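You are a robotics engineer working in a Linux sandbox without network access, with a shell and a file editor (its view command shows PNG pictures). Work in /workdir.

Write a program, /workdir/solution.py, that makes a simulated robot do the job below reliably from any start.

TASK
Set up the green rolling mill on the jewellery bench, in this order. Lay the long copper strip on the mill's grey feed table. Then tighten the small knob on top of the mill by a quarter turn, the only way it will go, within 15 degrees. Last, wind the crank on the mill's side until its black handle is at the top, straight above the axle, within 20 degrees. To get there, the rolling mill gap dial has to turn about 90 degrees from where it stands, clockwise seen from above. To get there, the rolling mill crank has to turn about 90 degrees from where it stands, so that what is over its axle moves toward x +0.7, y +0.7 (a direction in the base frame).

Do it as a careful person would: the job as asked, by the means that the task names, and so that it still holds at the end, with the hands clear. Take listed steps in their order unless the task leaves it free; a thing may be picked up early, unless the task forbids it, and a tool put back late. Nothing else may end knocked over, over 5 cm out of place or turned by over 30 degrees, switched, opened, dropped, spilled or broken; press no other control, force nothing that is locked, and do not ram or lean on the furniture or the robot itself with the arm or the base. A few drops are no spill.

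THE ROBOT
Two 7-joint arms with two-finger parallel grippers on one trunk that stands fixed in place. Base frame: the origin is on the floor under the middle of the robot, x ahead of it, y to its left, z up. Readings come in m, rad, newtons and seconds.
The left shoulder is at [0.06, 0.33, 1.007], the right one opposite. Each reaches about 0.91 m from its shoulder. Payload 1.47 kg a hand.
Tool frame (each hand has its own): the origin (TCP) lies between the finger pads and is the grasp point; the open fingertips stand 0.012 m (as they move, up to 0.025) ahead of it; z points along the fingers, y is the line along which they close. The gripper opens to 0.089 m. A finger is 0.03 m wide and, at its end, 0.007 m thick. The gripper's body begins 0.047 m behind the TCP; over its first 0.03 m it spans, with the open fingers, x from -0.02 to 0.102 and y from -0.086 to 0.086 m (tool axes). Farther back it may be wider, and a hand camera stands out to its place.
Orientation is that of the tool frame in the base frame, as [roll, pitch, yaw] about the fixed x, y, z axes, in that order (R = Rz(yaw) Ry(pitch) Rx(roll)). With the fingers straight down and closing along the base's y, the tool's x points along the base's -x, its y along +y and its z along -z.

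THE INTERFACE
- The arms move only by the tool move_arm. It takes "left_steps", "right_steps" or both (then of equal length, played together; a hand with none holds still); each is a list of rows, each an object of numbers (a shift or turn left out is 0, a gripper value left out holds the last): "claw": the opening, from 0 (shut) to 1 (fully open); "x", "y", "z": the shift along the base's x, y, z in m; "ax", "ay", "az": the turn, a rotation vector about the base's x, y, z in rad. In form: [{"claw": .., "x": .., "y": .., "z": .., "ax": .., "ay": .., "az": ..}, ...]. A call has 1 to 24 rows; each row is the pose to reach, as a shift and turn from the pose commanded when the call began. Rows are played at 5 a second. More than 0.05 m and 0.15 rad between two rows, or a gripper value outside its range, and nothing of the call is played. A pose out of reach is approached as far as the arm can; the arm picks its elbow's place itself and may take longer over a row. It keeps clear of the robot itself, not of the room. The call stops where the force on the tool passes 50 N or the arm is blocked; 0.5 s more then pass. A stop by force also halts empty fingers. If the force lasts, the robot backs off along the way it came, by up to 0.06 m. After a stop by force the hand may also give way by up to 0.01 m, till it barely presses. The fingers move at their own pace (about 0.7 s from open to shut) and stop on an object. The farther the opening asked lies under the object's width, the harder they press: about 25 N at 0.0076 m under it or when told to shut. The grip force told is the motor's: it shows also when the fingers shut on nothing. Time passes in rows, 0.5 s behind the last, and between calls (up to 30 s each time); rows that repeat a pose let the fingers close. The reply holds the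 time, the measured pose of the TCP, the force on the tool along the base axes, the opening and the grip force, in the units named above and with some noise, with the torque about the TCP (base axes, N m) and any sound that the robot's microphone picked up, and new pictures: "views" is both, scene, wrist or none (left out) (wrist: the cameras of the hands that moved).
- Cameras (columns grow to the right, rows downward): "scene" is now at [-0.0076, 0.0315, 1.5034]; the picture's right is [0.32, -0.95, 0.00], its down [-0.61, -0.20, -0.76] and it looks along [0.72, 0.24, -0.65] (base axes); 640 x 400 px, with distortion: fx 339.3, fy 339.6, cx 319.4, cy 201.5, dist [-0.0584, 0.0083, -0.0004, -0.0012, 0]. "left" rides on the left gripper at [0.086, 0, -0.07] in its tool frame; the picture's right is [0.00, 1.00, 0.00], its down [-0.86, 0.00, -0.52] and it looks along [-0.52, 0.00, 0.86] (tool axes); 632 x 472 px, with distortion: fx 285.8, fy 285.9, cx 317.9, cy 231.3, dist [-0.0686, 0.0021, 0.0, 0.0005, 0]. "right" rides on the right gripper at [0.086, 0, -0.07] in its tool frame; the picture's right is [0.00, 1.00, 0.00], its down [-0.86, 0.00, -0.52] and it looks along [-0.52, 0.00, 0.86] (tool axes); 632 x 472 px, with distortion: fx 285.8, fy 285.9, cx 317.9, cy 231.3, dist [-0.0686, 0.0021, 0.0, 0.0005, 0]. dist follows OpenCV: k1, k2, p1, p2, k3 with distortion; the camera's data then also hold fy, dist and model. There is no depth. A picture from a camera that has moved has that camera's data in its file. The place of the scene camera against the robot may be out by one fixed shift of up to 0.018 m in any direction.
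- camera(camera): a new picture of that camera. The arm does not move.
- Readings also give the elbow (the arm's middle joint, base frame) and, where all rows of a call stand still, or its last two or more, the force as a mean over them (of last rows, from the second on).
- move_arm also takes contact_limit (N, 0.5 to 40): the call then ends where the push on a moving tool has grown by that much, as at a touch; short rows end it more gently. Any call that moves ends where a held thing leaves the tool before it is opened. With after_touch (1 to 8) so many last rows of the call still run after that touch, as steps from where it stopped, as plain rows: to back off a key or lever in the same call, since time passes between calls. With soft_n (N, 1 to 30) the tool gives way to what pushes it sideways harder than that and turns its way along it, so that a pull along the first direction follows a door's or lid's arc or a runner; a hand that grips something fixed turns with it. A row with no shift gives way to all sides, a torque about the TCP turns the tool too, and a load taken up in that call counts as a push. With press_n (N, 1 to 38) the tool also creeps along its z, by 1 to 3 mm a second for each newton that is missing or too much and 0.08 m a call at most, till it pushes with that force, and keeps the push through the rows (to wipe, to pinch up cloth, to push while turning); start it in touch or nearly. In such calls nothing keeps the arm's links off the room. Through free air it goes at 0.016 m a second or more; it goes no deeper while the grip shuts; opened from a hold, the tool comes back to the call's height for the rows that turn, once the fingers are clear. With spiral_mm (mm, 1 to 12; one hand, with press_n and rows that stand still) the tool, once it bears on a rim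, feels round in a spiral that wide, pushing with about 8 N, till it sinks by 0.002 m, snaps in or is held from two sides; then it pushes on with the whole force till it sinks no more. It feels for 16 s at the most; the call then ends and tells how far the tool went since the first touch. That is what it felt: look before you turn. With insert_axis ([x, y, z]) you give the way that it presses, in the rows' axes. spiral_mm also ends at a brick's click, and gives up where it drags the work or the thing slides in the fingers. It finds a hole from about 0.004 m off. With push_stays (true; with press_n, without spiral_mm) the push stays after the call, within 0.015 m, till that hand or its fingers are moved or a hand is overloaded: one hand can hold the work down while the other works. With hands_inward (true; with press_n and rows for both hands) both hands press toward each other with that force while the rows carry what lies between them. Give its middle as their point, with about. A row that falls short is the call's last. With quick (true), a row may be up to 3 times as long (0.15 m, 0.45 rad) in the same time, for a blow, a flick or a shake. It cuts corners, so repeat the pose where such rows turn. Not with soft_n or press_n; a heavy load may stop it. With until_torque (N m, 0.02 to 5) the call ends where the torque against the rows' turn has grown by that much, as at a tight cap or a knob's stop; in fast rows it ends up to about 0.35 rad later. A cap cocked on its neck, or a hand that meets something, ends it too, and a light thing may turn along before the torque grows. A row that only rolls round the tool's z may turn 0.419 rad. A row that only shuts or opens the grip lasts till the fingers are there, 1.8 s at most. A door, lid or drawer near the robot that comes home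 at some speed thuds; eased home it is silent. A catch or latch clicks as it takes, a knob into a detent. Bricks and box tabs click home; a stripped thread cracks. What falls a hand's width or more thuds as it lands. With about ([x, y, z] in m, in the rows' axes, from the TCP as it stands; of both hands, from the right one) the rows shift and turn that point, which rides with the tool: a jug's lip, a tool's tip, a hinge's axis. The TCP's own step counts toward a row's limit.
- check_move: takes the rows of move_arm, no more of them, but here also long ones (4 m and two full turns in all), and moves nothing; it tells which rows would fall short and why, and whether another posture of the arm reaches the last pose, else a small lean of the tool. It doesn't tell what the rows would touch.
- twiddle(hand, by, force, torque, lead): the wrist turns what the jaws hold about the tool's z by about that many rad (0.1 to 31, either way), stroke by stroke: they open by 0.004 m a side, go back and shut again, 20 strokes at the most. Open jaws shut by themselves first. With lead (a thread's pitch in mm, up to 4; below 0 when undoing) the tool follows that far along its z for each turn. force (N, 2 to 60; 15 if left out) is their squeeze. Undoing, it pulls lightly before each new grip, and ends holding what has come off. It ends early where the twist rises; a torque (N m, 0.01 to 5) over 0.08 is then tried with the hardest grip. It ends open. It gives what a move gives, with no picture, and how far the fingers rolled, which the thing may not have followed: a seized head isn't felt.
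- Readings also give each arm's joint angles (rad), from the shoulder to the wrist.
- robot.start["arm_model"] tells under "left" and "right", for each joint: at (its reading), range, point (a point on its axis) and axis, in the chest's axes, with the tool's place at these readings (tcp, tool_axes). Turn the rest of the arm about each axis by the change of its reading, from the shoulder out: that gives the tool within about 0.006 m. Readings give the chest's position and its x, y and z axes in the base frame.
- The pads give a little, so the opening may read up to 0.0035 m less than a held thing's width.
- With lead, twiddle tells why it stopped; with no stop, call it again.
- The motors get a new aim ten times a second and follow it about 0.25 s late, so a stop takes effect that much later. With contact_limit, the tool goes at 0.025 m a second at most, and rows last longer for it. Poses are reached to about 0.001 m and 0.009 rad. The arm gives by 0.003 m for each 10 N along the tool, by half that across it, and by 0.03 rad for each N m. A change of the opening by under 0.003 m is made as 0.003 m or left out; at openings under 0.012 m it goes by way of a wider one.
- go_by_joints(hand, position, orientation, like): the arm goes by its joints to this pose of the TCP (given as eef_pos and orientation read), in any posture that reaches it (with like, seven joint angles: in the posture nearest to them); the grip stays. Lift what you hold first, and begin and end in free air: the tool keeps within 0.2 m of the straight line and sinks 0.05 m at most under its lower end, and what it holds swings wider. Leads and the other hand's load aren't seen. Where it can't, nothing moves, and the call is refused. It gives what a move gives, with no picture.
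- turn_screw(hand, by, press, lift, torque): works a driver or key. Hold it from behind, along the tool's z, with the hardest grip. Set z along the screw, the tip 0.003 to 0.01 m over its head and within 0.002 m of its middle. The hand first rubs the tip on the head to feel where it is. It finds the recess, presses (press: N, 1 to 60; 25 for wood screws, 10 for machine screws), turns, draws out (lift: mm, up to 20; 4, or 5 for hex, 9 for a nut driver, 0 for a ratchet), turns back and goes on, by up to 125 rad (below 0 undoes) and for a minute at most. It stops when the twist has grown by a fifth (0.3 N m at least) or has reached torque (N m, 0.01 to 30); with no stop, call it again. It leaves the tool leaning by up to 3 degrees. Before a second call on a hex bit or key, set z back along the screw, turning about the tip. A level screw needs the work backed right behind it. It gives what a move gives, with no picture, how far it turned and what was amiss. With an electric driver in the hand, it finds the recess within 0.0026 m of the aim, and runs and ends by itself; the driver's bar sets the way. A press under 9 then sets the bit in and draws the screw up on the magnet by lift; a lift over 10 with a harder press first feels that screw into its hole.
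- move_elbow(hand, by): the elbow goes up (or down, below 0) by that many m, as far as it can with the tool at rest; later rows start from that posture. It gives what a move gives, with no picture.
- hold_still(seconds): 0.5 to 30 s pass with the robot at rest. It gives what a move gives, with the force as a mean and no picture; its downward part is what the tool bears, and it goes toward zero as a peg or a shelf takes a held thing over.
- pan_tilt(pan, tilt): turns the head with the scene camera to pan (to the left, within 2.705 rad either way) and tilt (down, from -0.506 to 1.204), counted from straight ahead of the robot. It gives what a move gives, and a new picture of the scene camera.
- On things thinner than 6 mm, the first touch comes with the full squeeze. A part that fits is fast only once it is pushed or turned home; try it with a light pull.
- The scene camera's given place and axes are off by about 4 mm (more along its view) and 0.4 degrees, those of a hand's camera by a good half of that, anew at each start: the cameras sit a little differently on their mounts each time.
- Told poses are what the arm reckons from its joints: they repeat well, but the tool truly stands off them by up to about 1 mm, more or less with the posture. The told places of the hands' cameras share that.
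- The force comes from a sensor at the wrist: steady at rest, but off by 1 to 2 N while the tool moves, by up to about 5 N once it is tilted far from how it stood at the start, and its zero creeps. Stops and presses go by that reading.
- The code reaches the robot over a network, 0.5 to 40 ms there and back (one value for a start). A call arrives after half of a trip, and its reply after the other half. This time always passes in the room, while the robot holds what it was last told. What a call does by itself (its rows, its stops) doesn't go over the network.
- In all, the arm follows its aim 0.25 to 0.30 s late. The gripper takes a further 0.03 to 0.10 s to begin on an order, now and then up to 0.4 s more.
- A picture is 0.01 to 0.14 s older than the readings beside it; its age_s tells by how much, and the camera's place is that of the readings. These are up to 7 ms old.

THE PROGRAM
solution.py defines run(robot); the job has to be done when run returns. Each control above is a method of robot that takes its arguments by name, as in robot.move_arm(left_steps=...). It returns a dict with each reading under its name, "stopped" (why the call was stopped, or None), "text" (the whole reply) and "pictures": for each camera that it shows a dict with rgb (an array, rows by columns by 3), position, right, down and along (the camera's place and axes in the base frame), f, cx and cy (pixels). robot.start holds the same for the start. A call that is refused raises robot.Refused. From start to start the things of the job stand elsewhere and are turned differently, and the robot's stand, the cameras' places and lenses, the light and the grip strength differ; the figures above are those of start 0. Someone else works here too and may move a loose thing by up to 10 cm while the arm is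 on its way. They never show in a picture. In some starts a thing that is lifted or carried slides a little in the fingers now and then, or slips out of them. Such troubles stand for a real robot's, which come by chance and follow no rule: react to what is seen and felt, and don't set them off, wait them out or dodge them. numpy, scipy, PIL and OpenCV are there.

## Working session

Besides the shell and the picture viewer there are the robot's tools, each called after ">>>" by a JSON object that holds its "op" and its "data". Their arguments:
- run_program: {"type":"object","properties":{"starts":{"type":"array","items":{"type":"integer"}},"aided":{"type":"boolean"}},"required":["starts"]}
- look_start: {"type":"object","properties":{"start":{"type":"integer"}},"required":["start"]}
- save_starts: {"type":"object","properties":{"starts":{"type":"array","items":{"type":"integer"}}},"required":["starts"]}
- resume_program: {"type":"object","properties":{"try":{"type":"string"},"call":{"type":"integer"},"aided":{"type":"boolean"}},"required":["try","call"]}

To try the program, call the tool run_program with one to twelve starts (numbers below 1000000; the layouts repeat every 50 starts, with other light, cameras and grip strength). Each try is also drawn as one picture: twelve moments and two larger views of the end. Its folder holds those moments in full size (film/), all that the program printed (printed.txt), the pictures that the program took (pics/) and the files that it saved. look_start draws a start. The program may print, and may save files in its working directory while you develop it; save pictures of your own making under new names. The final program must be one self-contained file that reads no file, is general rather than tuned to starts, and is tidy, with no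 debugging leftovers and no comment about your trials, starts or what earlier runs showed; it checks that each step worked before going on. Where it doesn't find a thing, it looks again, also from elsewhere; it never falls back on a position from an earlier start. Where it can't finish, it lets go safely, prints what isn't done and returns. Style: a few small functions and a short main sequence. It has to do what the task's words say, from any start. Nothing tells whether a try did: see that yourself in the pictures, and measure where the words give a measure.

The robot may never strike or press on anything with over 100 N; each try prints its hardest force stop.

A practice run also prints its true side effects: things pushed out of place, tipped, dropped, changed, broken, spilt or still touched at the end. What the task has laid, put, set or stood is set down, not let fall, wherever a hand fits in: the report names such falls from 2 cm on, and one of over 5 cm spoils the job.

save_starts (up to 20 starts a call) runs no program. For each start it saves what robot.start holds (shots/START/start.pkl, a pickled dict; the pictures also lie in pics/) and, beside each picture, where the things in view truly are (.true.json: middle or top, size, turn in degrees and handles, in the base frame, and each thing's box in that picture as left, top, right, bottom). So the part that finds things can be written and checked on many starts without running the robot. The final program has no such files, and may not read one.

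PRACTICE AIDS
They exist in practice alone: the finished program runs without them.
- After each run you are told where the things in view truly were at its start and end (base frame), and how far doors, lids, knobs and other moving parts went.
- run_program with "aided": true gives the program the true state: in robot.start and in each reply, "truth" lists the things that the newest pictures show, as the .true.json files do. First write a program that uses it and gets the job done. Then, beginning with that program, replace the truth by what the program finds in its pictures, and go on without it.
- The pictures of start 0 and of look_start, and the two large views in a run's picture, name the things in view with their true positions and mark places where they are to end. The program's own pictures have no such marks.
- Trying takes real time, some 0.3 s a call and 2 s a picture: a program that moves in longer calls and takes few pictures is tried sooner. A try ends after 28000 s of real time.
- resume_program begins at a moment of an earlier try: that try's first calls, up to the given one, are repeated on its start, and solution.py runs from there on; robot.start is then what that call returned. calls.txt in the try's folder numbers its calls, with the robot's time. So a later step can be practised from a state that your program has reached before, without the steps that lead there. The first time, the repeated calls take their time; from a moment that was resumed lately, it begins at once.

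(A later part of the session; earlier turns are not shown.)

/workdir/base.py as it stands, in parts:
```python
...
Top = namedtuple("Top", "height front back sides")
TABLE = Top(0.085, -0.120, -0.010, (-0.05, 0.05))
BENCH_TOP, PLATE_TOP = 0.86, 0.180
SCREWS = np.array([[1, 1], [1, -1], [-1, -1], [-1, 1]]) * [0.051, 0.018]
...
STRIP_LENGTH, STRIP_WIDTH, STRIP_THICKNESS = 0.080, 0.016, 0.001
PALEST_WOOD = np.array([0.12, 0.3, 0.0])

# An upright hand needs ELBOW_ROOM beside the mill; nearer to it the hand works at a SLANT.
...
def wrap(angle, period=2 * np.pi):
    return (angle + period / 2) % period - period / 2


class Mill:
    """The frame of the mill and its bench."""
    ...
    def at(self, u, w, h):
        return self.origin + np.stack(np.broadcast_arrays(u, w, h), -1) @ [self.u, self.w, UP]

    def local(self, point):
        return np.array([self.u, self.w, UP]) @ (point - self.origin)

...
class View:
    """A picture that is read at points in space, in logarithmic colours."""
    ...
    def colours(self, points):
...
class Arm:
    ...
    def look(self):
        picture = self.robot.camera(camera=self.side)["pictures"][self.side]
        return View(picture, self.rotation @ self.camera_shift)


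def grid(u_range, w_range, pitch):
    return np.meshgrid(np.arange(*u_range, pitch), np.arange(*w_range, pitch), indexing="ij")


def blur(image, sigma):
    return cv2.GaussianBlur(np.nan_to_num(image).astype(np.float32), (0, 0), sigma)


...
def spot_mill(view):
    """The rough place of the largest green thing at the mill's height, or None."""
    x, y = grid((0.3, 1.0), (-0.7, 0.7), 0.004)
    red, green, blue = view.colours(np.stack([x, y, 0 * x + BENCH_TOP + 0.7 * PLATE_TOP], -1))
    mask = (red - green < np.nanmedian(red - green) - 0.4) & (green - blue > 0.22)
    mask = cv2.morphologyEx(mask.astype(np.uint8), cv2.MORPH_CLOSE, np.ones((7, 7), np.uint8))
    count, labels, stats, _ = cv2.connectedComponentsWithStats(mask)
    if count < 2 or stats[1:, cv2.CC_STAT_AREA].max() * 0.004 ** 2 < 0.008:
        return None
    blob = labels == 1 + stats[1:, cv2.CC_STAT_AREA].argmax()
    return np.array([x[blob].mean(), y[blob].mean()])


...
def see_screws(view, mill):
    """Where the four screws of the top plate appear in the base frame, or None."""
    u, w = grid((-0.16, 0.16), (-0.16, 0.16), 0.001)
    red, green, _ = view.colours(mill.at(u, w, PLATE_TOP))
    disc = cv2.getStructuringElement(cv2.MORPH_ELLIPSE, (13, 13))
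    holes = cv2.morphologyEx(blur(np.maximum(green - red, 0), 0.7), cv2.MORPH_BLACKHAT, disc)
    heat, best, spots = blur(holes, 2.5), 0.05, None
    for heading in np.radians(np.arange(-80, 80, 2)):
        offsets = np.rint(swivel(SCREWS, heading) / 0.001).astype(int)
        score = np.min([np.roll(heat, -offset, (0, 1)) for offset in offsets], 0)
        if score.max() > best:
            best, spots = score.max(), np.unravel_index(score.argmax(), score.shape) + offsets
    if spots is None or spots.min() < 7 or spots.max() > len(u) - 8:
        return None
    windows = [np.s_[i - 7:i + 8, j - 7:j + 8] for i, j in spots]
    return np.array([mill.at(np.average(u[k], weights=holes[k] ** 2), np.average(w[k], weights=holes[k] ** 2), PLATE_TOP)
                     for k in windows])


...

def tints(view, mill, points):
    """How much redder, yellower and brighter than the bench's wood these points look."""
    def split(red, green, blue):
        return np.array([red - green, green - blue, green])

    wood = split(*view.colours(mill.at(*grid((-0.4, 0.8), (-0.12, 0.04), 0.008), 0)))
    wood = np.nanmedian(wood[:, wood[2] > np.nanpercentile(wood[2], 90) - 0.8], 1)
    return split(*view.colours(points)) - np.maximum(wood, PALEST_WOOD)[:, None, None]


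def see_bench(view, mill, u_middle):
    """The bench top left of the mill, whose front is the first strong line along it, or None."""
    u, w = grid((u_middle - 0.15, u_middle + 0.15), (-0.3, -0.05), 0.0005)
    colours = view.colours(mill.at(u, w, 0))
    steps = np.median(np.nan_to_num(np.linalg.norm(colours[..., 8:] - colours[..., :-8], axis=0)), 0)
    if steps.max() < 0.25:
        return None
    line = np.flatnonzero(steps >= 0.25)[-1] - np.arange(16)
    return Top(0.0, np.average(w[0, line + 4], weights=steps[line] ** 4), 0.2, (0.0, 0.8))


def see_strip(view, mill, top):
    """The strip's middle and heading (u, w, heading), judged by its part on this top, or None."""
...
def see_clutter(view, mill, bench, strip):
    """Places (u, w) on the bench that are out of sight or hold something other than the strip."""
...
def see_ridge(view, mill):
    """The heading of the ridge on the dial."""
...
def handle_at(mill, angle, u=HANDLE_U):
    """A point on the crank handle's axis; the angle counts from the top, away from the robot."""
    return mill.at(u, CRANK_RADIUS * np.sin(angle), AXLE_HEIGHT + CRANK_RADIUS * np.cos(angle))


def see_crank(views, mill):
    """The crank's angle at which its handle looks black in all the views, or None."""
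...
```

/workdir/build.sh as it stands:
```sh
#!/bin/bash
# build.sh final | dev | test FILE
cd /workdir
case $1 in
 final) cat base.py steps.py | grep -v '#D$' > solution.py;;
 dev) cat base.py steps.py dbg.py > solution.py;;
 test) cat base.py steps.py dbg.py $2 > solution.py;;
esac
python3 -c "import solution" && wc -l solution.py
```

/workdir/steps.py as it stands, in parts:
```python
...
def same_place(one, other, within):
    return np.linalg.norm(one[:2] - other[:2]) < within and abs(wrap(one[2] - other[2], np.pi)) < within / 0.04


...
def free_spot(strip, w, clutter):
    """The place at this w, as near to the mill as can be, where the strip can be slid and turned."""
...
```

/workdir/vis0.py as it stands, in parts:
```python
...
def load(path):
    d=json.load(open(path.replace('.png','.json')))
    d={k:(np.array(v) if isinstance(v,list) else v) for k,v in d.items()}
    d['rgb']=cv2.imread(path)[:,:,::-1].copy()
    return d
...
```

```bash
cd /workdir && python3 - <<'E'
b=open('base.py').read()
b=b.replace('''    holes = cv2.morphologyEx(blur(np.maximum(green - red, 0), 0.7), cv2.MORPH_BLACKHAT, disc)
''','''    paint = np.maximum(green - red - np.nanpercentile(green - red, 96) + 0.35, 0)
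    holes = cv2.morphologyEx(blur(paint, 0.7), cv2.MORPH_BLACKHAT, disc)
''')
b=b.replace('''    mask = (red - green < np.nanmedian(red - green) - 0.4) & (green - blue > 0.22)
''','''    mask = (red - green < np.nanmedian(red - green) - 0.4) & (green - blue > np.nanmedian(green - blue) - 0.25)
''')
b=b.replace('''    if spots is None or spots.min() < 7''','''    global SC;SC=best #D
    if spots is None or spots.min() < 7''')
open('base.py','w').write(b)
E
cat > aug.py <<'E'
import glob, re, numpy as np, cv2, json
from vis0 import load
def augment(p,r=0,b=0,gain=0,sigma=0,noise=0,seed=0):
    im=p['rgb'].astype(np.float32)*np.exp(np.array([r,0,-b])+gain)
    if sigma: im=cv2.GaussianBlur(im,(0,0),sigma)
    im=im+np.random.default_rng(seed).normal(0,noise+1e-9,im.shape)
    return dict(p,rgb=np.clip(im,0,255).astype(np.uint8))
AUG={'none':{}, 'warm':dict(r=.2,b=.15),'cool':dict(r=-.2,b=-.18),'pink':dict(r=.15,b=-.1),'green':dict(r=-.15,b=.1),'bright':dict(gain=.35),'dark':dict(gain=-.5,noise=4),
 'warmbright':dict(r=.17,b=.12,gain=.25),'coolbright':dict(r=-.17,b=-.15,gain=.3),'blur':dict(sigma=1.3,noise=3),'grain':dict(noise=8)}
def frame(d):
    L=open(d+'/log.txt').read();m=re.search(r'mill \[\s*(\S+)\s+(\S+)\s+\S+\s*\] (\S+)',L)
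    return (0.61,-0.32,0) if m is None else (float(m[1]),float(m[2]),np.radians(float(m[3])))
E
cat > t13.py <<'E'
from aug import *
import sys
exec(open(sys.argv[1]).read())
SC=0
dirs=sorted(glob.glob('runs/029_*')+glob.glob('runs/030_*'))
for name,a in AUG.items():
    ok=n=0;err=[];sc=[];sp=[]
    for d in dirs:
        mill=Mill(*frame(d));fs=[f for f in sorted(glob.glob(d+'/pics/*.png')) if '000_' not in f]
        pl=spot_mill(View(augment(load(fs[0]),**a)));sp.append(np.nan if pl is None else np.linalg.norm(pl-mill.origin[:2]))
        for f in fs[1:4]:
            p=load(f);s=see_screws(View(augment(p,**a)),mill);n+=1;sc.append(SC)
            if s is not None:
                s0=see_screws(View(p),mill);ok+=1
                err.append(np.abs(s-mill.at(*SCREWS.T,PLATE_TOP)).max() if s0 is None else np.abs(s-s0).max())
    print(f'{name:11s} screws {ok}/{n} maxerr {max(err)*1000:.1f} minscore {np.sort(sc)[:3].round(3)} spot {np.round(sp,3)}')
E
python3 t13.py base_v2.py 2>&1 | grep -v Warn; echo; python3 t13.py base.py 2>&1 | grep -v Warn
```

```text
none        screws 27/30 maxerr 0.0 minscore [0 0 0] spot [0.025 0.018 0.011 0.006 0.016 0.007 0.011 0.014 0.021 0.028]
warm        screws 19/30 maxerr 0.5 minscore [0 0 0] spot [0.025 0.018 0.011 0.007 0.015 0.008 0.011 0.013 0.02  0.023]
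cool        screws 30/30 maxerr 4.0 minscore [0 0 0] spot [0.025 0.018 0.01    nan 0.015   nan 0.011 0.014 0.02  0.035]
pink        screws 23/30 maxerr 0.3 minscore [0 0 0] spot [0.025 0.018 0.011 0.006 0.015 0.008 0.011 0.013 0.021 0.026]
green       screws 30/30 maxerr 4.0 minscore [0 0 0] spot [0.025 0.018 0.011 0.005 0.015 0.007 0.01  0.015 0.02  0.028]
bright      screws 27/30 maxerr 1.2 minscore [0 0 0] spot [0.025 0.018 0.011 0.005 0.015 0.008 0.011 0.014 0.02  0.027]
dark        screws 29/30 maxerr 4.7 minscore [0 0 0] spot [0.026 0.017 0.011 0.006 0.017 0.009 0.01  0.011 0.021 0.029]
warmbright  screws 21/30 maxerr 0.5 minscore [0 0 0] spot [0.026 0.018 0.011 0.006 0.015 0.008 0.01  0.013 0.019   nan]
coolbright  screws 30/30 maxerr 4.0 minscore [0 0 0] spot [0.025 0.018 0.011 0.006 0.015 0.008 0.011 0.012 0.02  0.029]
blur        screws 27/30 maxerr 0.3 minscore [0 0 0] spot [0.024 0.018 0.01  0.004 0.016 0.006 0.007 0.013 0.021 0.028]
grain       screws 30/30 maxerr 51.2 minscore [0 0 0] spot [0.025 0.016 0.011 0.005 0.018 0.009 0.01  0.01  0.021 0.03 ]

none        screws 30/30 maxerr 0.0 minscore [0.174 0.181 0.183] spot [0.025 0.018 0.011 0.005 0.016 0.007 0.011 0.014 0.021 0.028]
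warm        screws 30/30 maxerr 0.1 minscore [0.143 0.169 0.182] spot [0.025 0.018 0.011 0.007 0.015 0.008 0.011 0.013 0.02  0.023]
cool        screws 30/30 maxerr 0.0 minscore [0.175 0.179 0.182] spot [0.025 0.018 0.01  0.005 0.016 0.007 0.01  0.013 0.021 0.028]
pink        screws 30/30 maxerr 0.1 minscore [0.16  0.178 0.181] spot [0.025 0.018 0.011 0.005 0.015 0.008 0.011 0.014 0.021 0.026]
green       screws 30/30 maxerr 0.0 minscore [0.173 0.181 0.182] spot [0.025 0.018 0.011 0.005 0.015 0.007 0.01  0.015 0.02  0.028]
bright      screws 30/30 maxerr 1.2 minscore [0.058 0.072 0.111] spot [0.025 0.018 0.011 0.005 0.015 0.008 0.011 0.014 0.02  0.027]
dark        screws 30/30 maxerr 0.4 minscore [0.153 0.182 0.188] spot [0.025 0.016 0.01  0.005 0.015 0.007 0.009 0.012 0.021 0.028]
warmbright  screws 28/30 maxerr 0.4 minscore [0.05  0.071 0.102] spot [0.026 0.018 0.011 0.006 0.015 0.008 0.01  0.013 0.019   nan]
coolbright  screws 30/30 maxerr 0.5 minscore [0.148 0.159 0.177] spot [0.025 0.018 0.011 0.005 0.015 0.008 0.01  0.013 0.02  0.027]
blur        screws 30/30 maxerr 0.3 minscore [0.124 0.168 0.177] spot [0.024 0.019 0.009 0.004 0.016 0.006 0.007 0.014 0.021 0.027]
grain       screws 30/30 maxerr 0.7 minscore [0.152 0.194 0.195] spot [0.025 0.016 0.009 0.005 0.017 0.008 0.01  0.011 0.021 0.029]
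```

```bash
cd /workdir && python3 - <<'E'
b=open('base.py').read()
b=b.replace('''    mask = (red - green < np.nanmedian(red - green) - 0.4) & (green - blue > np.nanmedian(green - blue) - 0.25)
''','''    greener = np.where(green - blue > np.nanmedian(green - blue) - 0.25, green - red - np.nanmedian(green - red), 0)
    mask = greener > np.clip(0.6 * np.percentile(greener, 99.5), 0.2, 0.4)
''')
open('base.py','w').write(b)
E
cat >> aug.py <<'E'
AUG['blown']=dict(gain=.6)
def events(d):
    ev=[]
    for l in open(d+'/log.txt'):
        t=l.split()
        if len(t)>2 and t[2] in('survey','hover','under','watch','table','ridge'):ev.append((t[2],1,l))
        elif len(t)>2 and t[2]=='crank':ev.append(('crank',2,l))
    fs=[f for f in sorted(glob.glob(d+'/pics/*t.png')) if '000_' not in f]
    fs=fs[len(fs)-sum(e[1] for e in ev):];out=[]
    for k,n,l in ev: out.append((k,fs[:n],l));fs=fs[n:]
    return out
E
cat > t14.py <<'E'
from aug import *
import sys
from collections import Counter
from multiprocessing import Pool
exec(open('base.py').read()+open('steps.py').read())
SC=0
dirs=sys.argv[1:]
def one(name):
    a=AUG[name];C=Counter();notes=[];sp=[]
    for d in dirs:
        mill=Mill(*frame(d));bench=Top(0.,-0.1395,0.2,(0.,0.8))
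        pl=spot_mill(View(augment(load(glob.glob(d+'/pics/00[1-9]_scene.png')[0]),**a)));sp.append(np.nan if pl is None else np.linalg.norm(pl-mill.origin[:2]))
        seen=Counter()
        for k,fs,l in events(d):
            seen[k]+=1
            if seen[k]>3: continue
            V=[View(augment(load(f),**a)) for f in fs];v=V[0]
            if k=='ridge': good=abs(wrap(see_ridge(v,mill)-np.radians(float(l.split()[3])),np.pi))<0.1;res='ok' if good else 'WRONG'
            elif k=='crank':
                x=see_crank(V,mill);res='none' if x is None else 'ok' if abs(np.degrees(x)-float(l.split()[3]))<9 else 'WRONG'
            else:
                m=re.search(r'TRUE \((\S+) (\S+) (\S+)\) h (\S+)',l);t=np.array([float(m[1])/1000,float(m[2])/1000,np.radians(float(m[3]))]);h=float(m[4])
                if k=='survey':
                    b=see_bench(v,mill,mill.local(v.position)[0]+0.1)
                    C['bench '+('none' if b is None else 'ok' if abs(b.front+0.139)<0.004 else 'WRONG')]+=1
                tab=k=='table' or (k=='under' and h>50)
                s=see_strip(v,mill,TABLE if tab else bench)
                res='none' if s is None else 'ok' if same_place(s,t,0.012) else 'WRONG'
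                if ' None' in l and res=='none':res='ok'
                if k=='survey' and res=='ok' and s is not None:
                    g=free_spot(s,bench.front+0.055,see_clutter(v,mill,bench,s));g0=free_spot(s,bench.front+0.055,see_clutter(View(load(fs[0])),mill,bench,s))
                    if abs(g[0]-g0[0])>0.02:notes.append(f'{d[5:]} spot {g0[0]:.3f}->{g[0]:.3f}')
            C[k+' '+res]+=1
            if res=='WRONG':notes.append(f'{fs[0][5:]} {k}')
    return f'{name}: '+', '.join(f'{k} {n}' for k,n in sorted(C.items()) if not k.endswith('ok'))+f' | ok {sum(n for k,n in C.items() if k.endswith("ok"))} | spot {np.max(sp):.3f} | {notes}'
cv2.setNumThreads(1)
with Pool(4) as P:
    for r in P.imap(one,AUG):print(r,flush=True)
E
nproc; time python3 t14.py runs/029_start{2,6,3,14} runs/030_start{51,58,62} 2>&1 | grep -v Warn
```

```text
< truncated: earlier output is in /tmp/bash_jobs.1000/e92beb15c129/stdout >
.021 | ['029_start2/pics/036_left.png under', '029_start2/pics/046_left.png under', '029_start2/pics/095_left.png watch', '029_start6/pics/037_left.png under', '029_start6/pics/051_left.png under', '029_start6/pics/064_left.png under', '029_start6/pics/120_left.png watch', '030_start51/pics/041_left.png under', '030_start51/pics/059_left.png under', '030_start51/pics/120_left.png watch', '030_start51/pics/152_left.png crank', '030_start58/pics/040_left.png under', '030_start58/pics/051_left.png under', '030_start58/pics/114_left.png watch', '030_start58/pics/147_left.png crank', '030_start62/pics/044_left.png under', '030_start62/pics/058_left.png under', '030_start62/pics/194_right.png watch']
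warm: bench WRONG 1, crank WRONG 2, hover none 2, under WRONG 11, watch WRONG 5 | ok 94 | spot 0.021 | ['029_start2/pics/036_left.png under', '029_start2/pics/046_left.png under', '029_start2/pics/095_left.png watch', '029_start6/pics/037_left.png under', '029_start6/pics/051_left.png under', '029_start6/pics/064_left.png under', '029_start6/pics/120_left.png watch', '030_start51/pics/041_left.png under', '030_start51/pics/059_left.png under', '030_start51/pics/120_left.png watch', '030_start51/pics/152_left.png crank', '030_start58/pics/040_left.png under', '030_start58/pics/051_left.png under', '030_start58/pics/114_left.png watch', '030_start58/pics/147_left.png crank', '030_start62/pics/044_left.png under', '030_start62/pics/058_left.png under', '030_start62/pics/194_right.png watch']
cool: bench WRONG 1, crank WRONG 2, hover none 12, survey none 4, table none 2, under WRONG 7, under none 7, watch WRONG 6, watch none 2 | ok 72 | spot 0.021 | ['029_start2/pics/036_left.png under', '029_start2/pics/046_left.png under', '029_start2/pics/095_left.png watch', '029_start6/pics/037_left.png under', '029_start6/pics/051_left.png under', '029_start6/pics/064_left.png under', '029_start6/pics/120_left.png watch', '030_start51/pics/041_left.png under', '030_start51/pics/059_left.png under', '030_start51/pics/120_left.png watch', '030_start51/pics/152_left.png crank', '030_start58/pics/114_left.png watch', '030_start58/pics/147_left.png crank', '030_start62/pics/112_right.png watch', '030_start62/pics/194_right.png watch']
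pink: bench WRONG 1, crank WRONG 2, hover none 2, under WRONG 11, watch WRONG 5 | ok 94 | spot 0.021 | ['029_start2/pics/036_left.png under', '029_start2/pics/046_left.png under', '029_start2/pics/095_left.png watch', '029_start6/pics/037_left.png under', '029_start6/pics/051_left.png under', '029_start6/pics/064_left.png under', '029_start6/pics/120_left.png watch', '030_start51/pics/041_left.png under', '030_start51/pics/059_left.png under', '030_start51/pics/120_left.png watch', '030_start51/pics/152_left.png crank', '030_start58/pics/040_left.png under', '030_start58/pics/051_left.png under', '030_start58/pics/114_left.png watch', '030_start58/pics/147_left.png crank', '030_start62/pics/044_left.png under', '030_start62/pics/058_left.png under', '030_start62/pics/194_right.png watch']
green: bench WRONG 1, crank WRONG 2, hover none 6, under WRONG 9, under none 4, watch WRONG 6 | ok 87 | spot 0.021 | ['029_start2/pics/036_left.png under', '029_start2/pics/046_left.png under', '029_start2/pics/095_left.png watch', '029_start6/pics/037_left.png under', '029_start6/pics/051_left.png under', '029_start6/pics/064_left.png under', '029_start6/pics/120_left.png watch', '030_start51/pics/041_left.png under', '030_start51/pics/059_left.png under', '030_start51/pics/120_left.png watch', '030_start51/pics/152_left.png crank', '030_start58/pics/114_left.png watch', '030_start58/pics/147_left.png crank', '030_start62/pics/044_left.png under', '030_start62/pics/058_left.png under', '030_start62/pics/112_right.png watch', '030_start62/pics/194_right.png watch']
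bright: bench WRONG 1, crank WRONG 2, hover WRONG 1, hover none 4, under WRONG 11, watch WRONG 5 | ok 91 | spot 0.021 | ['029_start2/pics/036_left.png under', '029_start2/pics/046
Still running in the background as job /tmp/bash_jobs.1000/e92beb15c129 (pid 4967).
```

```bash
cd /workdir && kill -- -$(cat /tmp/bash_jobs.1000/e92beb15c129/pid) 2>/dev/null; nproc; d=runs/030_start58; grep -c camera $d/calls.txt; ls $d/pics/*t.png | grep -v 000_ | wc -l; grep camera $d/calls.txt | cut -d' ' -f1 | tr '\n' ' '; echo; ls $d/pics/*t.png | xargs -n1 basename | tr '\n' ' '; echo; grep -E ' (survey|hover|under|watch|table|ridge|crank|mill) ' $d/log.txt | cut -d' ' -f1,3 | tr '\n' ','
```

```text
2
29
29
6 8 10 13 15 19 21 27 32 35 40 44 49 52 57 60 65 73 92 95 101 104 107 118 121 123 140 142 145 
000_left.png 000_right.png 007_left.png 009_left.png 012_left.png 015_left.png 018_left.png 023_left.png 025_left.png 034_left.png 040_left.png 045_left.png 051_left.png 056_left.png 062_left.png 066_left.png 072_left.png 076_left.png 081_left.png 092_left.png 114_left.png 118_left.png 124_left.png 128_left.png 131_left.png 143_left.png 147_left.png 149_left.png 168_left.png 170_left.png 173_left.png 
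10 mill,13 table,15 table,19 survey,21 hover,27 under,32 hover,35 under,40 hover,44 under,49 hover,52 under,57 hover,60 under,65 hover,73 watch,92 table,95 under,101 table,107 ridge,118 ridge,123 crank,142 crank,145 table,
```

```bash
cd /workdir && cat >> aug.py <<'E'
def events(d):
    calls=[int(l.split()[0]) for l in open(d+'/calls.txt') if 'camera' in l]
    fs=[f for f in sorted(glob.glob(d+'/pics/*t.png')) if '000_' not in f];out=[]
    for l in open(d+'/log.txt'):
        t=l.split()
        if len(t)>2 and t[2] in('survey','hover','under','watch','table','ridge','crank'):
            i=calls.index(int(t[0]));out.append((t[2],fs[i-(t[2]=='crank'):i+1],l))
    return out
E
sed -i 's/Pool(4)/Pool(2)/; s/seen\[k\]>3/seen[k]>2/; s/P.imap(one,AUG)/P.imap(one,["none","warm","cool","warmbright","coolbright","blown","dark","blur"])/' t14.py
time timeout 500 python3 t14.py runs/029_start{2,3} runs/030_start{51,58,62} 2>&1 | grep -v Warn | cut -c1-700
```

```text
none: crank WRONG 2 | ok 64 | spot 0.021 | ['030_start51/pics/152_left.png crank', '030_start58/pics/147_left.png crank']
warm: crank WRONG 2 | ok 64 | spot 0.021 | ['030_start51/pics/152_left.png crank', '030_start58/pics/147_left.png crank']
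cool: crank WRONG 2, hover none 5, survey none 3, under none 4, watch none 4 | ok 48 | spot 0.021 | ['030_start51/pics/152_left.png crank', '030_start58/pics/147_left.png crank']
warmbright: crank WRONG 2, survey WRONG 1, survey none 1, under WRONG 5, under none 2, watch WRONG 5 | ok 50 | spot 0.021 | ['029_start2/pics/067_left.png watch', '029_start3/pics/031_left.png under', '029_start3/pics/044_left.png under', '029_start3/pics/086_left.png watch', '029_start3/pics/114_left.png survey', '030_start51/pics/098_left.png watch', '030_start51/pics/152_left.png crank', '030_start58/pics/034_left.png under', '030_start58/pics/092_left.png watch', '030_start58/pics/147_left.png crank', '030_start62/pics/038_left.png under', '030_start62/pics/052_left.png under', '030_start62/pics/173_left.png watch']
coolbright: crank WRONG 2, hover none 4, survey none 2, under none 2, watch none 3 | ok 53 | spot 0.021 | ['030_start51/pics/152_left.png crank', '030_start58/pics/147_left.png crank']
blown: crank WRONG 2, hover WRONG 1, hover none 5, survey none 2, under WRONG 1, under none 3, watch none 4 | ok 48 | spot 0.019 | ['029_start3/pics/026_left.png hover', '030_start51/pics/034_left.png under', '030_start51/pics/152_left.png crank', '030_start58/pics/147_left.png crank']
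dark: crank WRONG 2, under none 4 | ok 60 | spot 0.021 | ['030_start51/pics/152_left.png crank', '030_start58/pics/147_left.png crank']
blur: crank WRONG 2, survey none 1 | ok 63 | spot 0.022 | ['030_start51/pics/152_left.png crank', '030_start58/pics/147_left.png crank']
real	3m45.188s
user	7m18.562s
sys	0m4.079s
```

```bash
cd /workdir && cat > t15.py <<'E'
from aug import *
exec(open('base.py').read())
np.set_printoptions(precision=2,suppress=True,linewidth=200)
def split(red, green, blue): return np.array([red - green, green - blue, green])
def ests(v,mill):
    c=v.colours(mill.at(*grid((-0.4, 0.8), (-0.12, 0.04), 0.008), 0));w=split(*c)
    lit=w[2]>np.nanpercentile(w[2],90)-0.8
    med=np.median(w[:2,lit],1)
    out={'old':np.maximum(med,[.12,.3]),'med':med}
    un=lit&(c[0]<5.5)
    out['unclip']=np.maximum(med,np.median(w[:2,un],1))
    out['un70']=np.maximum(med,np.percentile(w[:2,un],70,axis=1))
    u2=un&(w[1]>np.nanmedian(w[1][lit])-0.05)&(w[0]>med[0]-0.05)
    out['woody']=np.median(w[:2,u2],1) if u2.sum()>5 else np.array([.2,.4])
    out['p90']=np.percentile(w[:2,lit],90,axis=1)
    return out
R={}
for d in ['runs/029_start2','runs/029_start6','runs/029_start14','runs/030_start51','runs/030_start58','runs/030_start62']:
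    mill=Mill(*frame(d))
    for k,fs,l in events(d):
        if k in('ridge','crank'):continue
        p=load(fs[0]);t=ests(View(augment(p,gain=-0.15)),mill)['med']
        for n in('none','cool','warm','warmbright','coolbright','bright','blown'):
            a=AUG[n];cast=np.array([a.get('r',0),a.get('b',0)])*0.94
            for e,x in ests(View(augment(p,**a)),mill).items():R.setdefault((n,e),[]).append(x-t-cast)
for (n,e),x in R.items():
    print(f'{n:11s}{e:7s}',np.percentile(x,[0,5,50,95,100],axis=0).T.ravel())
for d in('runs/030_start51','runs/030_start58'):
    mill=Mill(*frame(d));print([l for l in open(d+'/log.txt') if ' mill ' in l])
    sh=np.array(re.search(r'mill .*\] \S+ \[(.*)\]',open(d+'/log.txt').read())[1].split(),float)/1000
    for k,fs,l in events(d):
        if k=='crank':
            print(l.strip(),np.degrees(see_crank([View(load(f)) for f in fs],mill)));print(SC[10:70:3])
E
time timeout 500 python3 t15.py 2>&1 | grep -v Warn; grep -h ' crank ' runs/02[239]*/log.txt runs/030*/log.txt runs/01[67]*/log.txt | awk '{print $4}' | sort -n | uniq -c | tr '\n' ' '
```

```text
none       old     [-0.    0.    0.    0.    0.03  0.    0.    0.    0.01  0.09]
none       med     [-0.    0.    0.    0.    0.   -0.    0.    0.    0.01  0.01]
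none       unclip  [-0.    0.    0.    0.03  0.03 -0.    0.    0.    0.03  0.07]
none       un70    [0.   0.02 0.03 0.06 0.09 0.   0.03 0.04 0.11 0.21]
none       woody   [0.   0.01 0.02 0.05 0.12 0.01 0.01 0.03 0.09 0.2 ]
none       p90     [0.04 0.05 0.07 0.11 0.19 0.06 0.06 0.08 0.15 0.31]
cool       old     [0.02 0.03 0.1  0.15 0.22 0.   0.01 0.05 0.12 0.26]
cool       med     [-0.   -0.   -0.   -0.    0.   -0.    0.    0.    0.01  0.01]
cool       unclip  [-0.   -0.   -0.   -0.    0.   -0.    0.    0.    0.01  0.01]
cool       un70    [0.01 0.02 0.02 0.05 0.07 0.02 0.03 0.04 0.1  0.21]
cool       woody   [-0.    0.    0.01  0.04  0.06  0.01  0.01  0.03  0.09  0.19]
cool       p90     [0.04 0.05 0.07 0.11 0.19 0.06 0.06 0.09 0.16 0.32]
warm       old     [-0.16 -0.08 -0.    0.01  0.01 -0.    0.    0.    0.    0.  ]
warm       med     [-0.16 -0.08 -0.    0.01  0.01 -0.    0.    0.    0.    0.  ]
warm       unclip  [-0.1  -0.01  0.04  0.07  0.12 -0.    0.    0.03  0.08  0.12]
warm       un70    [-0.06  0.03  0.06  0.1   0.14  0.    0.03  0.07  0.13  0.22]
warm       woody   [-0.    0.02  0.05  0.1   0.16 -0.01  0.02  0.06  0.11  0.17]
warm       p90     [0.01 0.05 0.08 0.11 0.19 0.05 0.05 0.08 0.14 0.3 ]
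warmbright old     [-0.31 -0.27 -0.16 -0.04 -0.01 -0.09  0.    0.01  0.01  0.01]
warmbright med     [-0.38 -0.27 -0.16 -0.04 -0.01 -0.09  0.    0.01  0.01  0.01]
warmbright unclip  [-0.21 -0.15  0.07  0.13  0.14  0.    0.01  0.08  0.13  0.16]
warmbright un70    [-0.15 -0.    0.1   0.14  0.16  0.01  0.02  0.11  0.16  0.27]
warmbright woody   [-0.22  0.04  0.09  0.13  0.15 -0.14  0.04  0.1   0.14  0.21]
warmbright p90     [-0.15 -0.04  0.07  0.1   0.19  0.06  0.06  0.09  0.16  0.31]
coolbright old     [-0.01 -0.    0.07  0.13  0.19  0.    0.01  0.02  0.09  0.23]
coolbright med     [-0.1  -0.03 -0.    0.    0.02 -0.13 -0.01  0.01  0.01  0.02]
coolbright unclip  [-0.03 -0.    0.02  0.05  0.09 -0.13  0.    0.03  0.07  0.14]
coolbright un70    [-0.03  0.02  0.05  0.09  0.11 -0.03  0.04  0.07  0.14  0.21]
coolbright woody   [-0.01  0.01  0.03  0.08  0.15  0.    0.02  0.06  0.13  0.2 ]
coolbright p90     [0.04 0.05 0.07 0.12 0.19 0.06 0.07 0.09 0.17 0.33]
bright     old     [-0.17 -0.15 -0.06 -0.01  0.03 -0.09 -0.03  0.01  0.02  0.09]
bright     med     [-0.27 -0.2  -0.1  -0.01  0.   -0.17 -0.03  0.01  0.01  0.02]
bright     unclip  [-0.17 -0.13  0.06  0.12  0.13 -0.07 -0.    0.07  0.14  0.16]
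bright     un70    [-0.13  0.02  0.09  0.14  0.17 -0.07  0.02  0.11  0.17  0.29]
bright     woody   [-0.    0.03  0.08  0.13  0.15  0.01  0.05  0.1   0.15  0.16]
bright     p90     [-0.1   0.02  0.07  0.11  0.19  0.06  0.07  0.09  0.17  0.32]
blown      old     [-0.17 -0.16 -0.09 -0.03  0.03 -0.16 -0.15 -0.1   0.    0.09]
blown      med     [-0.29 -0.28 -0.2  -0.14 -0.09 -0.39 -0.25 -0.14 -0.02  0.01]
blown      unclip  [-0.27 -0.18  0.1   0.16  0.18 -0.1  -0.03  0.11  0.18  0.21]
blown      un70    [-0.19 -0.1   0.14  0.19  0.23  0.02  0.06  0.15  0.22  0.33]
blown      woody   [-0.16 -0.03  0.12  0.17  0.21 -0.24  0.01  0.13  0.18  0.21]
blown      p90     [-0.26 -0.15 -0.    0.1   0.22 -0.11  0.02  0.1   0.17  0.36]
['10 15.6 mill [0.6226 0.242  0.86  ] 45.33 [-2.9 -0.3 -0.4]\n']
128 215.7 crank -94.0 0.9364 -107.0
[0.81 0.82 0.83 0.85 0.87 0.87 0.86 0.85 0.84 0.84 0.84 0.85 0.86 0.87 0.86 0.83 0.79 0.74 0.7  0.66]
147 243.1 crank -2.0 0.9543 2.0
[0.   0.   0.   0.   0.01 0.01 0.01 0.01 0.01 0.01 0.02 0.02 0.02 0.02 0.02 0.02 0.02 0.02 0.02 0.02]
['10 14.8 mill [0.6919 0.3121 0.86  ] 45.04 [-2.2  2.3 -0. ]\n']
123 199.9 crank -87.0 0.9114 -110.0
[0.81 0.81 0.83 0.85 0.85 0.85 0.84 0.82 0.81 0.81 0.81 0.82 0.83 0.82 0.8  0.77 0.73 0.69 0.64 0.6 ]
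142 227.8 crank 0.0 0.9582 2.0
[0.   0.   0.   0.01 0.01 0.01 0.01 0.01 0.02 0.02 0.02 0.02 0.02 0.02 0.02 0.02 0.02 0.02 0.02 0.02]
      1 -97.0       1 -96.0       2 -94.0       1 -93.0       8 -92.0       4 -91.0       8 -90.0       7 -89.0       6 -88.0       4 -87.0       1 -86.0       1 -85.0       1 -3.0       7 -2.0      11 -1.0      24 0.0       1 1.0 
real	0m25.649s
user	0m21.895s
sys	0m3.694s
```

```bash
cd /workdir && python3 - <<'E'
b=open('base.py').read()
old=b[b.index('def tints('):b.index('def see_bench(')]
new='''def split(colours):
    """Redness, yellowness and brightness."""
    red, green, blue = colours
    return np.array([red - green, green - blue, green])


def tints(view, mill, points):
    """How much redder, yellower and brighter than the bench's wood these points look."""
    colours = view.colours(mill.at(*grid((-0.4, 0.8), (-0.12, 0.04), 0.008), 0))
    colours = colours[:, colours[1] > np.nanpercentile(colours[1], 90) - 0.8]
    hues, wood = split(colours)[:2], np.median(split(colours), 1)
    # Over-exposed wood looks too pale, wood in the shade a little too deep.
    unspoilt = (colours[0] < OVER_EXPOSED) & (hues > wood[:2, None] - 0.05).all(0)
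    if unspoilt.any():
        wood[:2] = 0.3 * wood[:2] + 0.7 * np.median(hues[:, unspoilt], 1)
    return split(view.colours(points)) - wood[:, None, None]


'''
b=b.replace(old,new).replace('PALEST_WOOD = np.array([0.12, 0.3, 0.0])\n','OVER_EXPOSED = np.log(245)\n')
open('base.py','w').write(b)
E
cat > t16.py <<'E'
from aug import *
exec(open('base.py').read())
np.set_printoptions(precision=2,suppress=True,linewidth=200)
def crank(views,mill,body):
    angles = np.radians(np.arange(-130, 131))
    points = handle_at(mill, angles)[:, None] + mill.at(*body.T) - mill.origin
    black = np.mean([np.nan_to_num(np.clip(-tints(view, mill, points)[2], 0, 1)).mean(1) for view in views], 0)
    return np.degrees(angles[black.argmax()]),black.max()
B={}
for r in (0.008,0.010,0.012):
    B[f'sq{r}']=np.stack(np.meshgrid([-0.012, 0, 0.012], *[np.linspace(-r, r, 5 if r<0.009 else 9)] * 2), -1).reshape(-1, 3)
R={}
rng=np.random.default_rng(0)
for d in ['runs/029_start0','runs/029_start2','runs/029_start6','runs/030_start51','runs/030_start58','runs/030_start62']:
    mill=Mill(*frame(d));sh=np.array(re.search(r'mill .*\] \S+ \[(.*)\]',open(d+'/log.txt').read())[1].split(),float)/1000
    for i,(k,fs,l) in enumerate([e for e in events(d) if e[0]=='crank']):
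        ps=[load(f) for f in fs]
        for t in range(6):
            s=sh+(rng.normal(0,0.0015,3) if t else 0);V=[]
            for p in ps:
                A=np.array([p['right'],p['down'],p['along']]).T
                T=np.array([[0,1,0],[-0.856,0,-0.517],[-0.517,0,0.856]]).T
                V.append(View(p,A@T.T@s))
            for n,b in B.items():R.setdefault((n,i),[]).append(crank(V,mill,b))
for k,x in R.items():
    x=np.array(x);print(k,'exact',x[::6,0],'perturbed',np.percentile(x[:,0],[0,10,50,90,100]),'score',x[:,1].min())
E
python3 t16.py 2>&1 | grep -v Warn
sed -i 's/"none","warm","cool","warmbright","coolbright","blown","dark","blur"/"none","cool","warmbright","coolbright","blown","bright"/; s/if seen\[k\]>2: continue/if seen[k]>2 or k in ("crank","ridge"): continue/' t14.py
time timeout 450 python3 t14.py runs/029_start{2,3} runs/030_start{51,58,62} 2>&1 | grep -v Warn | cut -c1-700
```

```text
('sq0.008', 0) exact [-96. -88. -90. -93. -86. -89.] perturbed [-110.   -96.   -91.   -85.5  -81. ] score 0.7854588627815247
('sq0.01', 0) exact [-93. -89. -91. -92. -86. -89.] perturbed [-109.   -94.   -92.   -85.5  -82. ] score 0.740715742111206
('sq0.012', 0) exact [-94. -93. -93. -93. -90. -91.] perturbed [-114.   -97.   -93.   -87.5  -86. ] score 0.6894159317016602
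('sq0.008', 1) exact [ 0.  0. -2. -2.  0. -2.] perturbed [-6. -4. -1.  2.  4.] score 0.9414974451065063
('sq0.01', 1) exact [ 0.  0. -2. -2. -1. -3.] perturbed [-7.  -4.  -1.5  1.   4. ] score 0.8723810911178589
('sq0.012', 1) exact [ 0.  1. -2. -2.  2. -3.] perturbed [-6. -4. -1.  3.  5.] score 0.7399962544441223
none: under none 1 | ok 49 | spot 0.021 | []
cool: under none 1 | ok 49 | spot 0.021 | []
warmbright: hover none 3, under none 3, watch none 1 | ok 43 | spot 0.021 | []
coolbright: under none 1 | ok 49 | spot 0.021 | []
blown: hover none 10, survey none 3, under none 4, watch none 6 | ok 27 | spot 0.019 | ['029_start2 spot 0.335->0.410', '030_start51 spot 0.340->0.595', '030_start58 spot 0.325->0.595']
bright: hover none 1, under none 2, watch none 1 | ok 46 | spot 0.021 | []
real	2m37.149s
user	5m4.568s
sys	0m2.125s
```

```bash
cd /workdir && sed -i 's/wood\[:2\] = 0.3 \* wood\[:2\] + 0.7 \* np.median(hues\[:, unspoilt\], 1)/wood[:2] = (wood[:2] + np.median(hues[:, unspoilt], 1)) \/ 2/' base.py && grep -n "unspoilt" base.py && sed -i 's/"none","cool","warmbright","coolbright","blown","bright"/"none","warmbright","blown","bright"/' t14.py && time timeout 450 python3 t14.py runs/029_start{2,3} runs/030_start{51,58,62} 2>&1 | grep -v Warn | cut -c1-700; ./build.sh dev
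```

```text
282:    unspoilt = (colours[0] < OVER_EXPOSED) & (hues > wood[:2, None] - 0.05).all(0)
283:    if unspoilt.any():
284:        wood[:2] = (wood[:2] + np.median(hues[:, unspoilt], 1)) / 2
none: under none 1 | ok 49 | spot 0.021 | []
warmbright: under WRONG 1, under none 3, watch none 1 | ok 45 | spot 0.021 | ['029_start3/pics/031_left.png under']
blown: hover WRONG 1, hover none 6, survey none 3, under none 3, watch none 6 | ok 31 | spot 0.019 | ['029_start3/pics/026_left.png hover']
bright: under none 1 | ok 49 | spot 0.021 | []
734 solution.py
real	1m41.564s
user	3m16.651s
sys	0m1.442s
```

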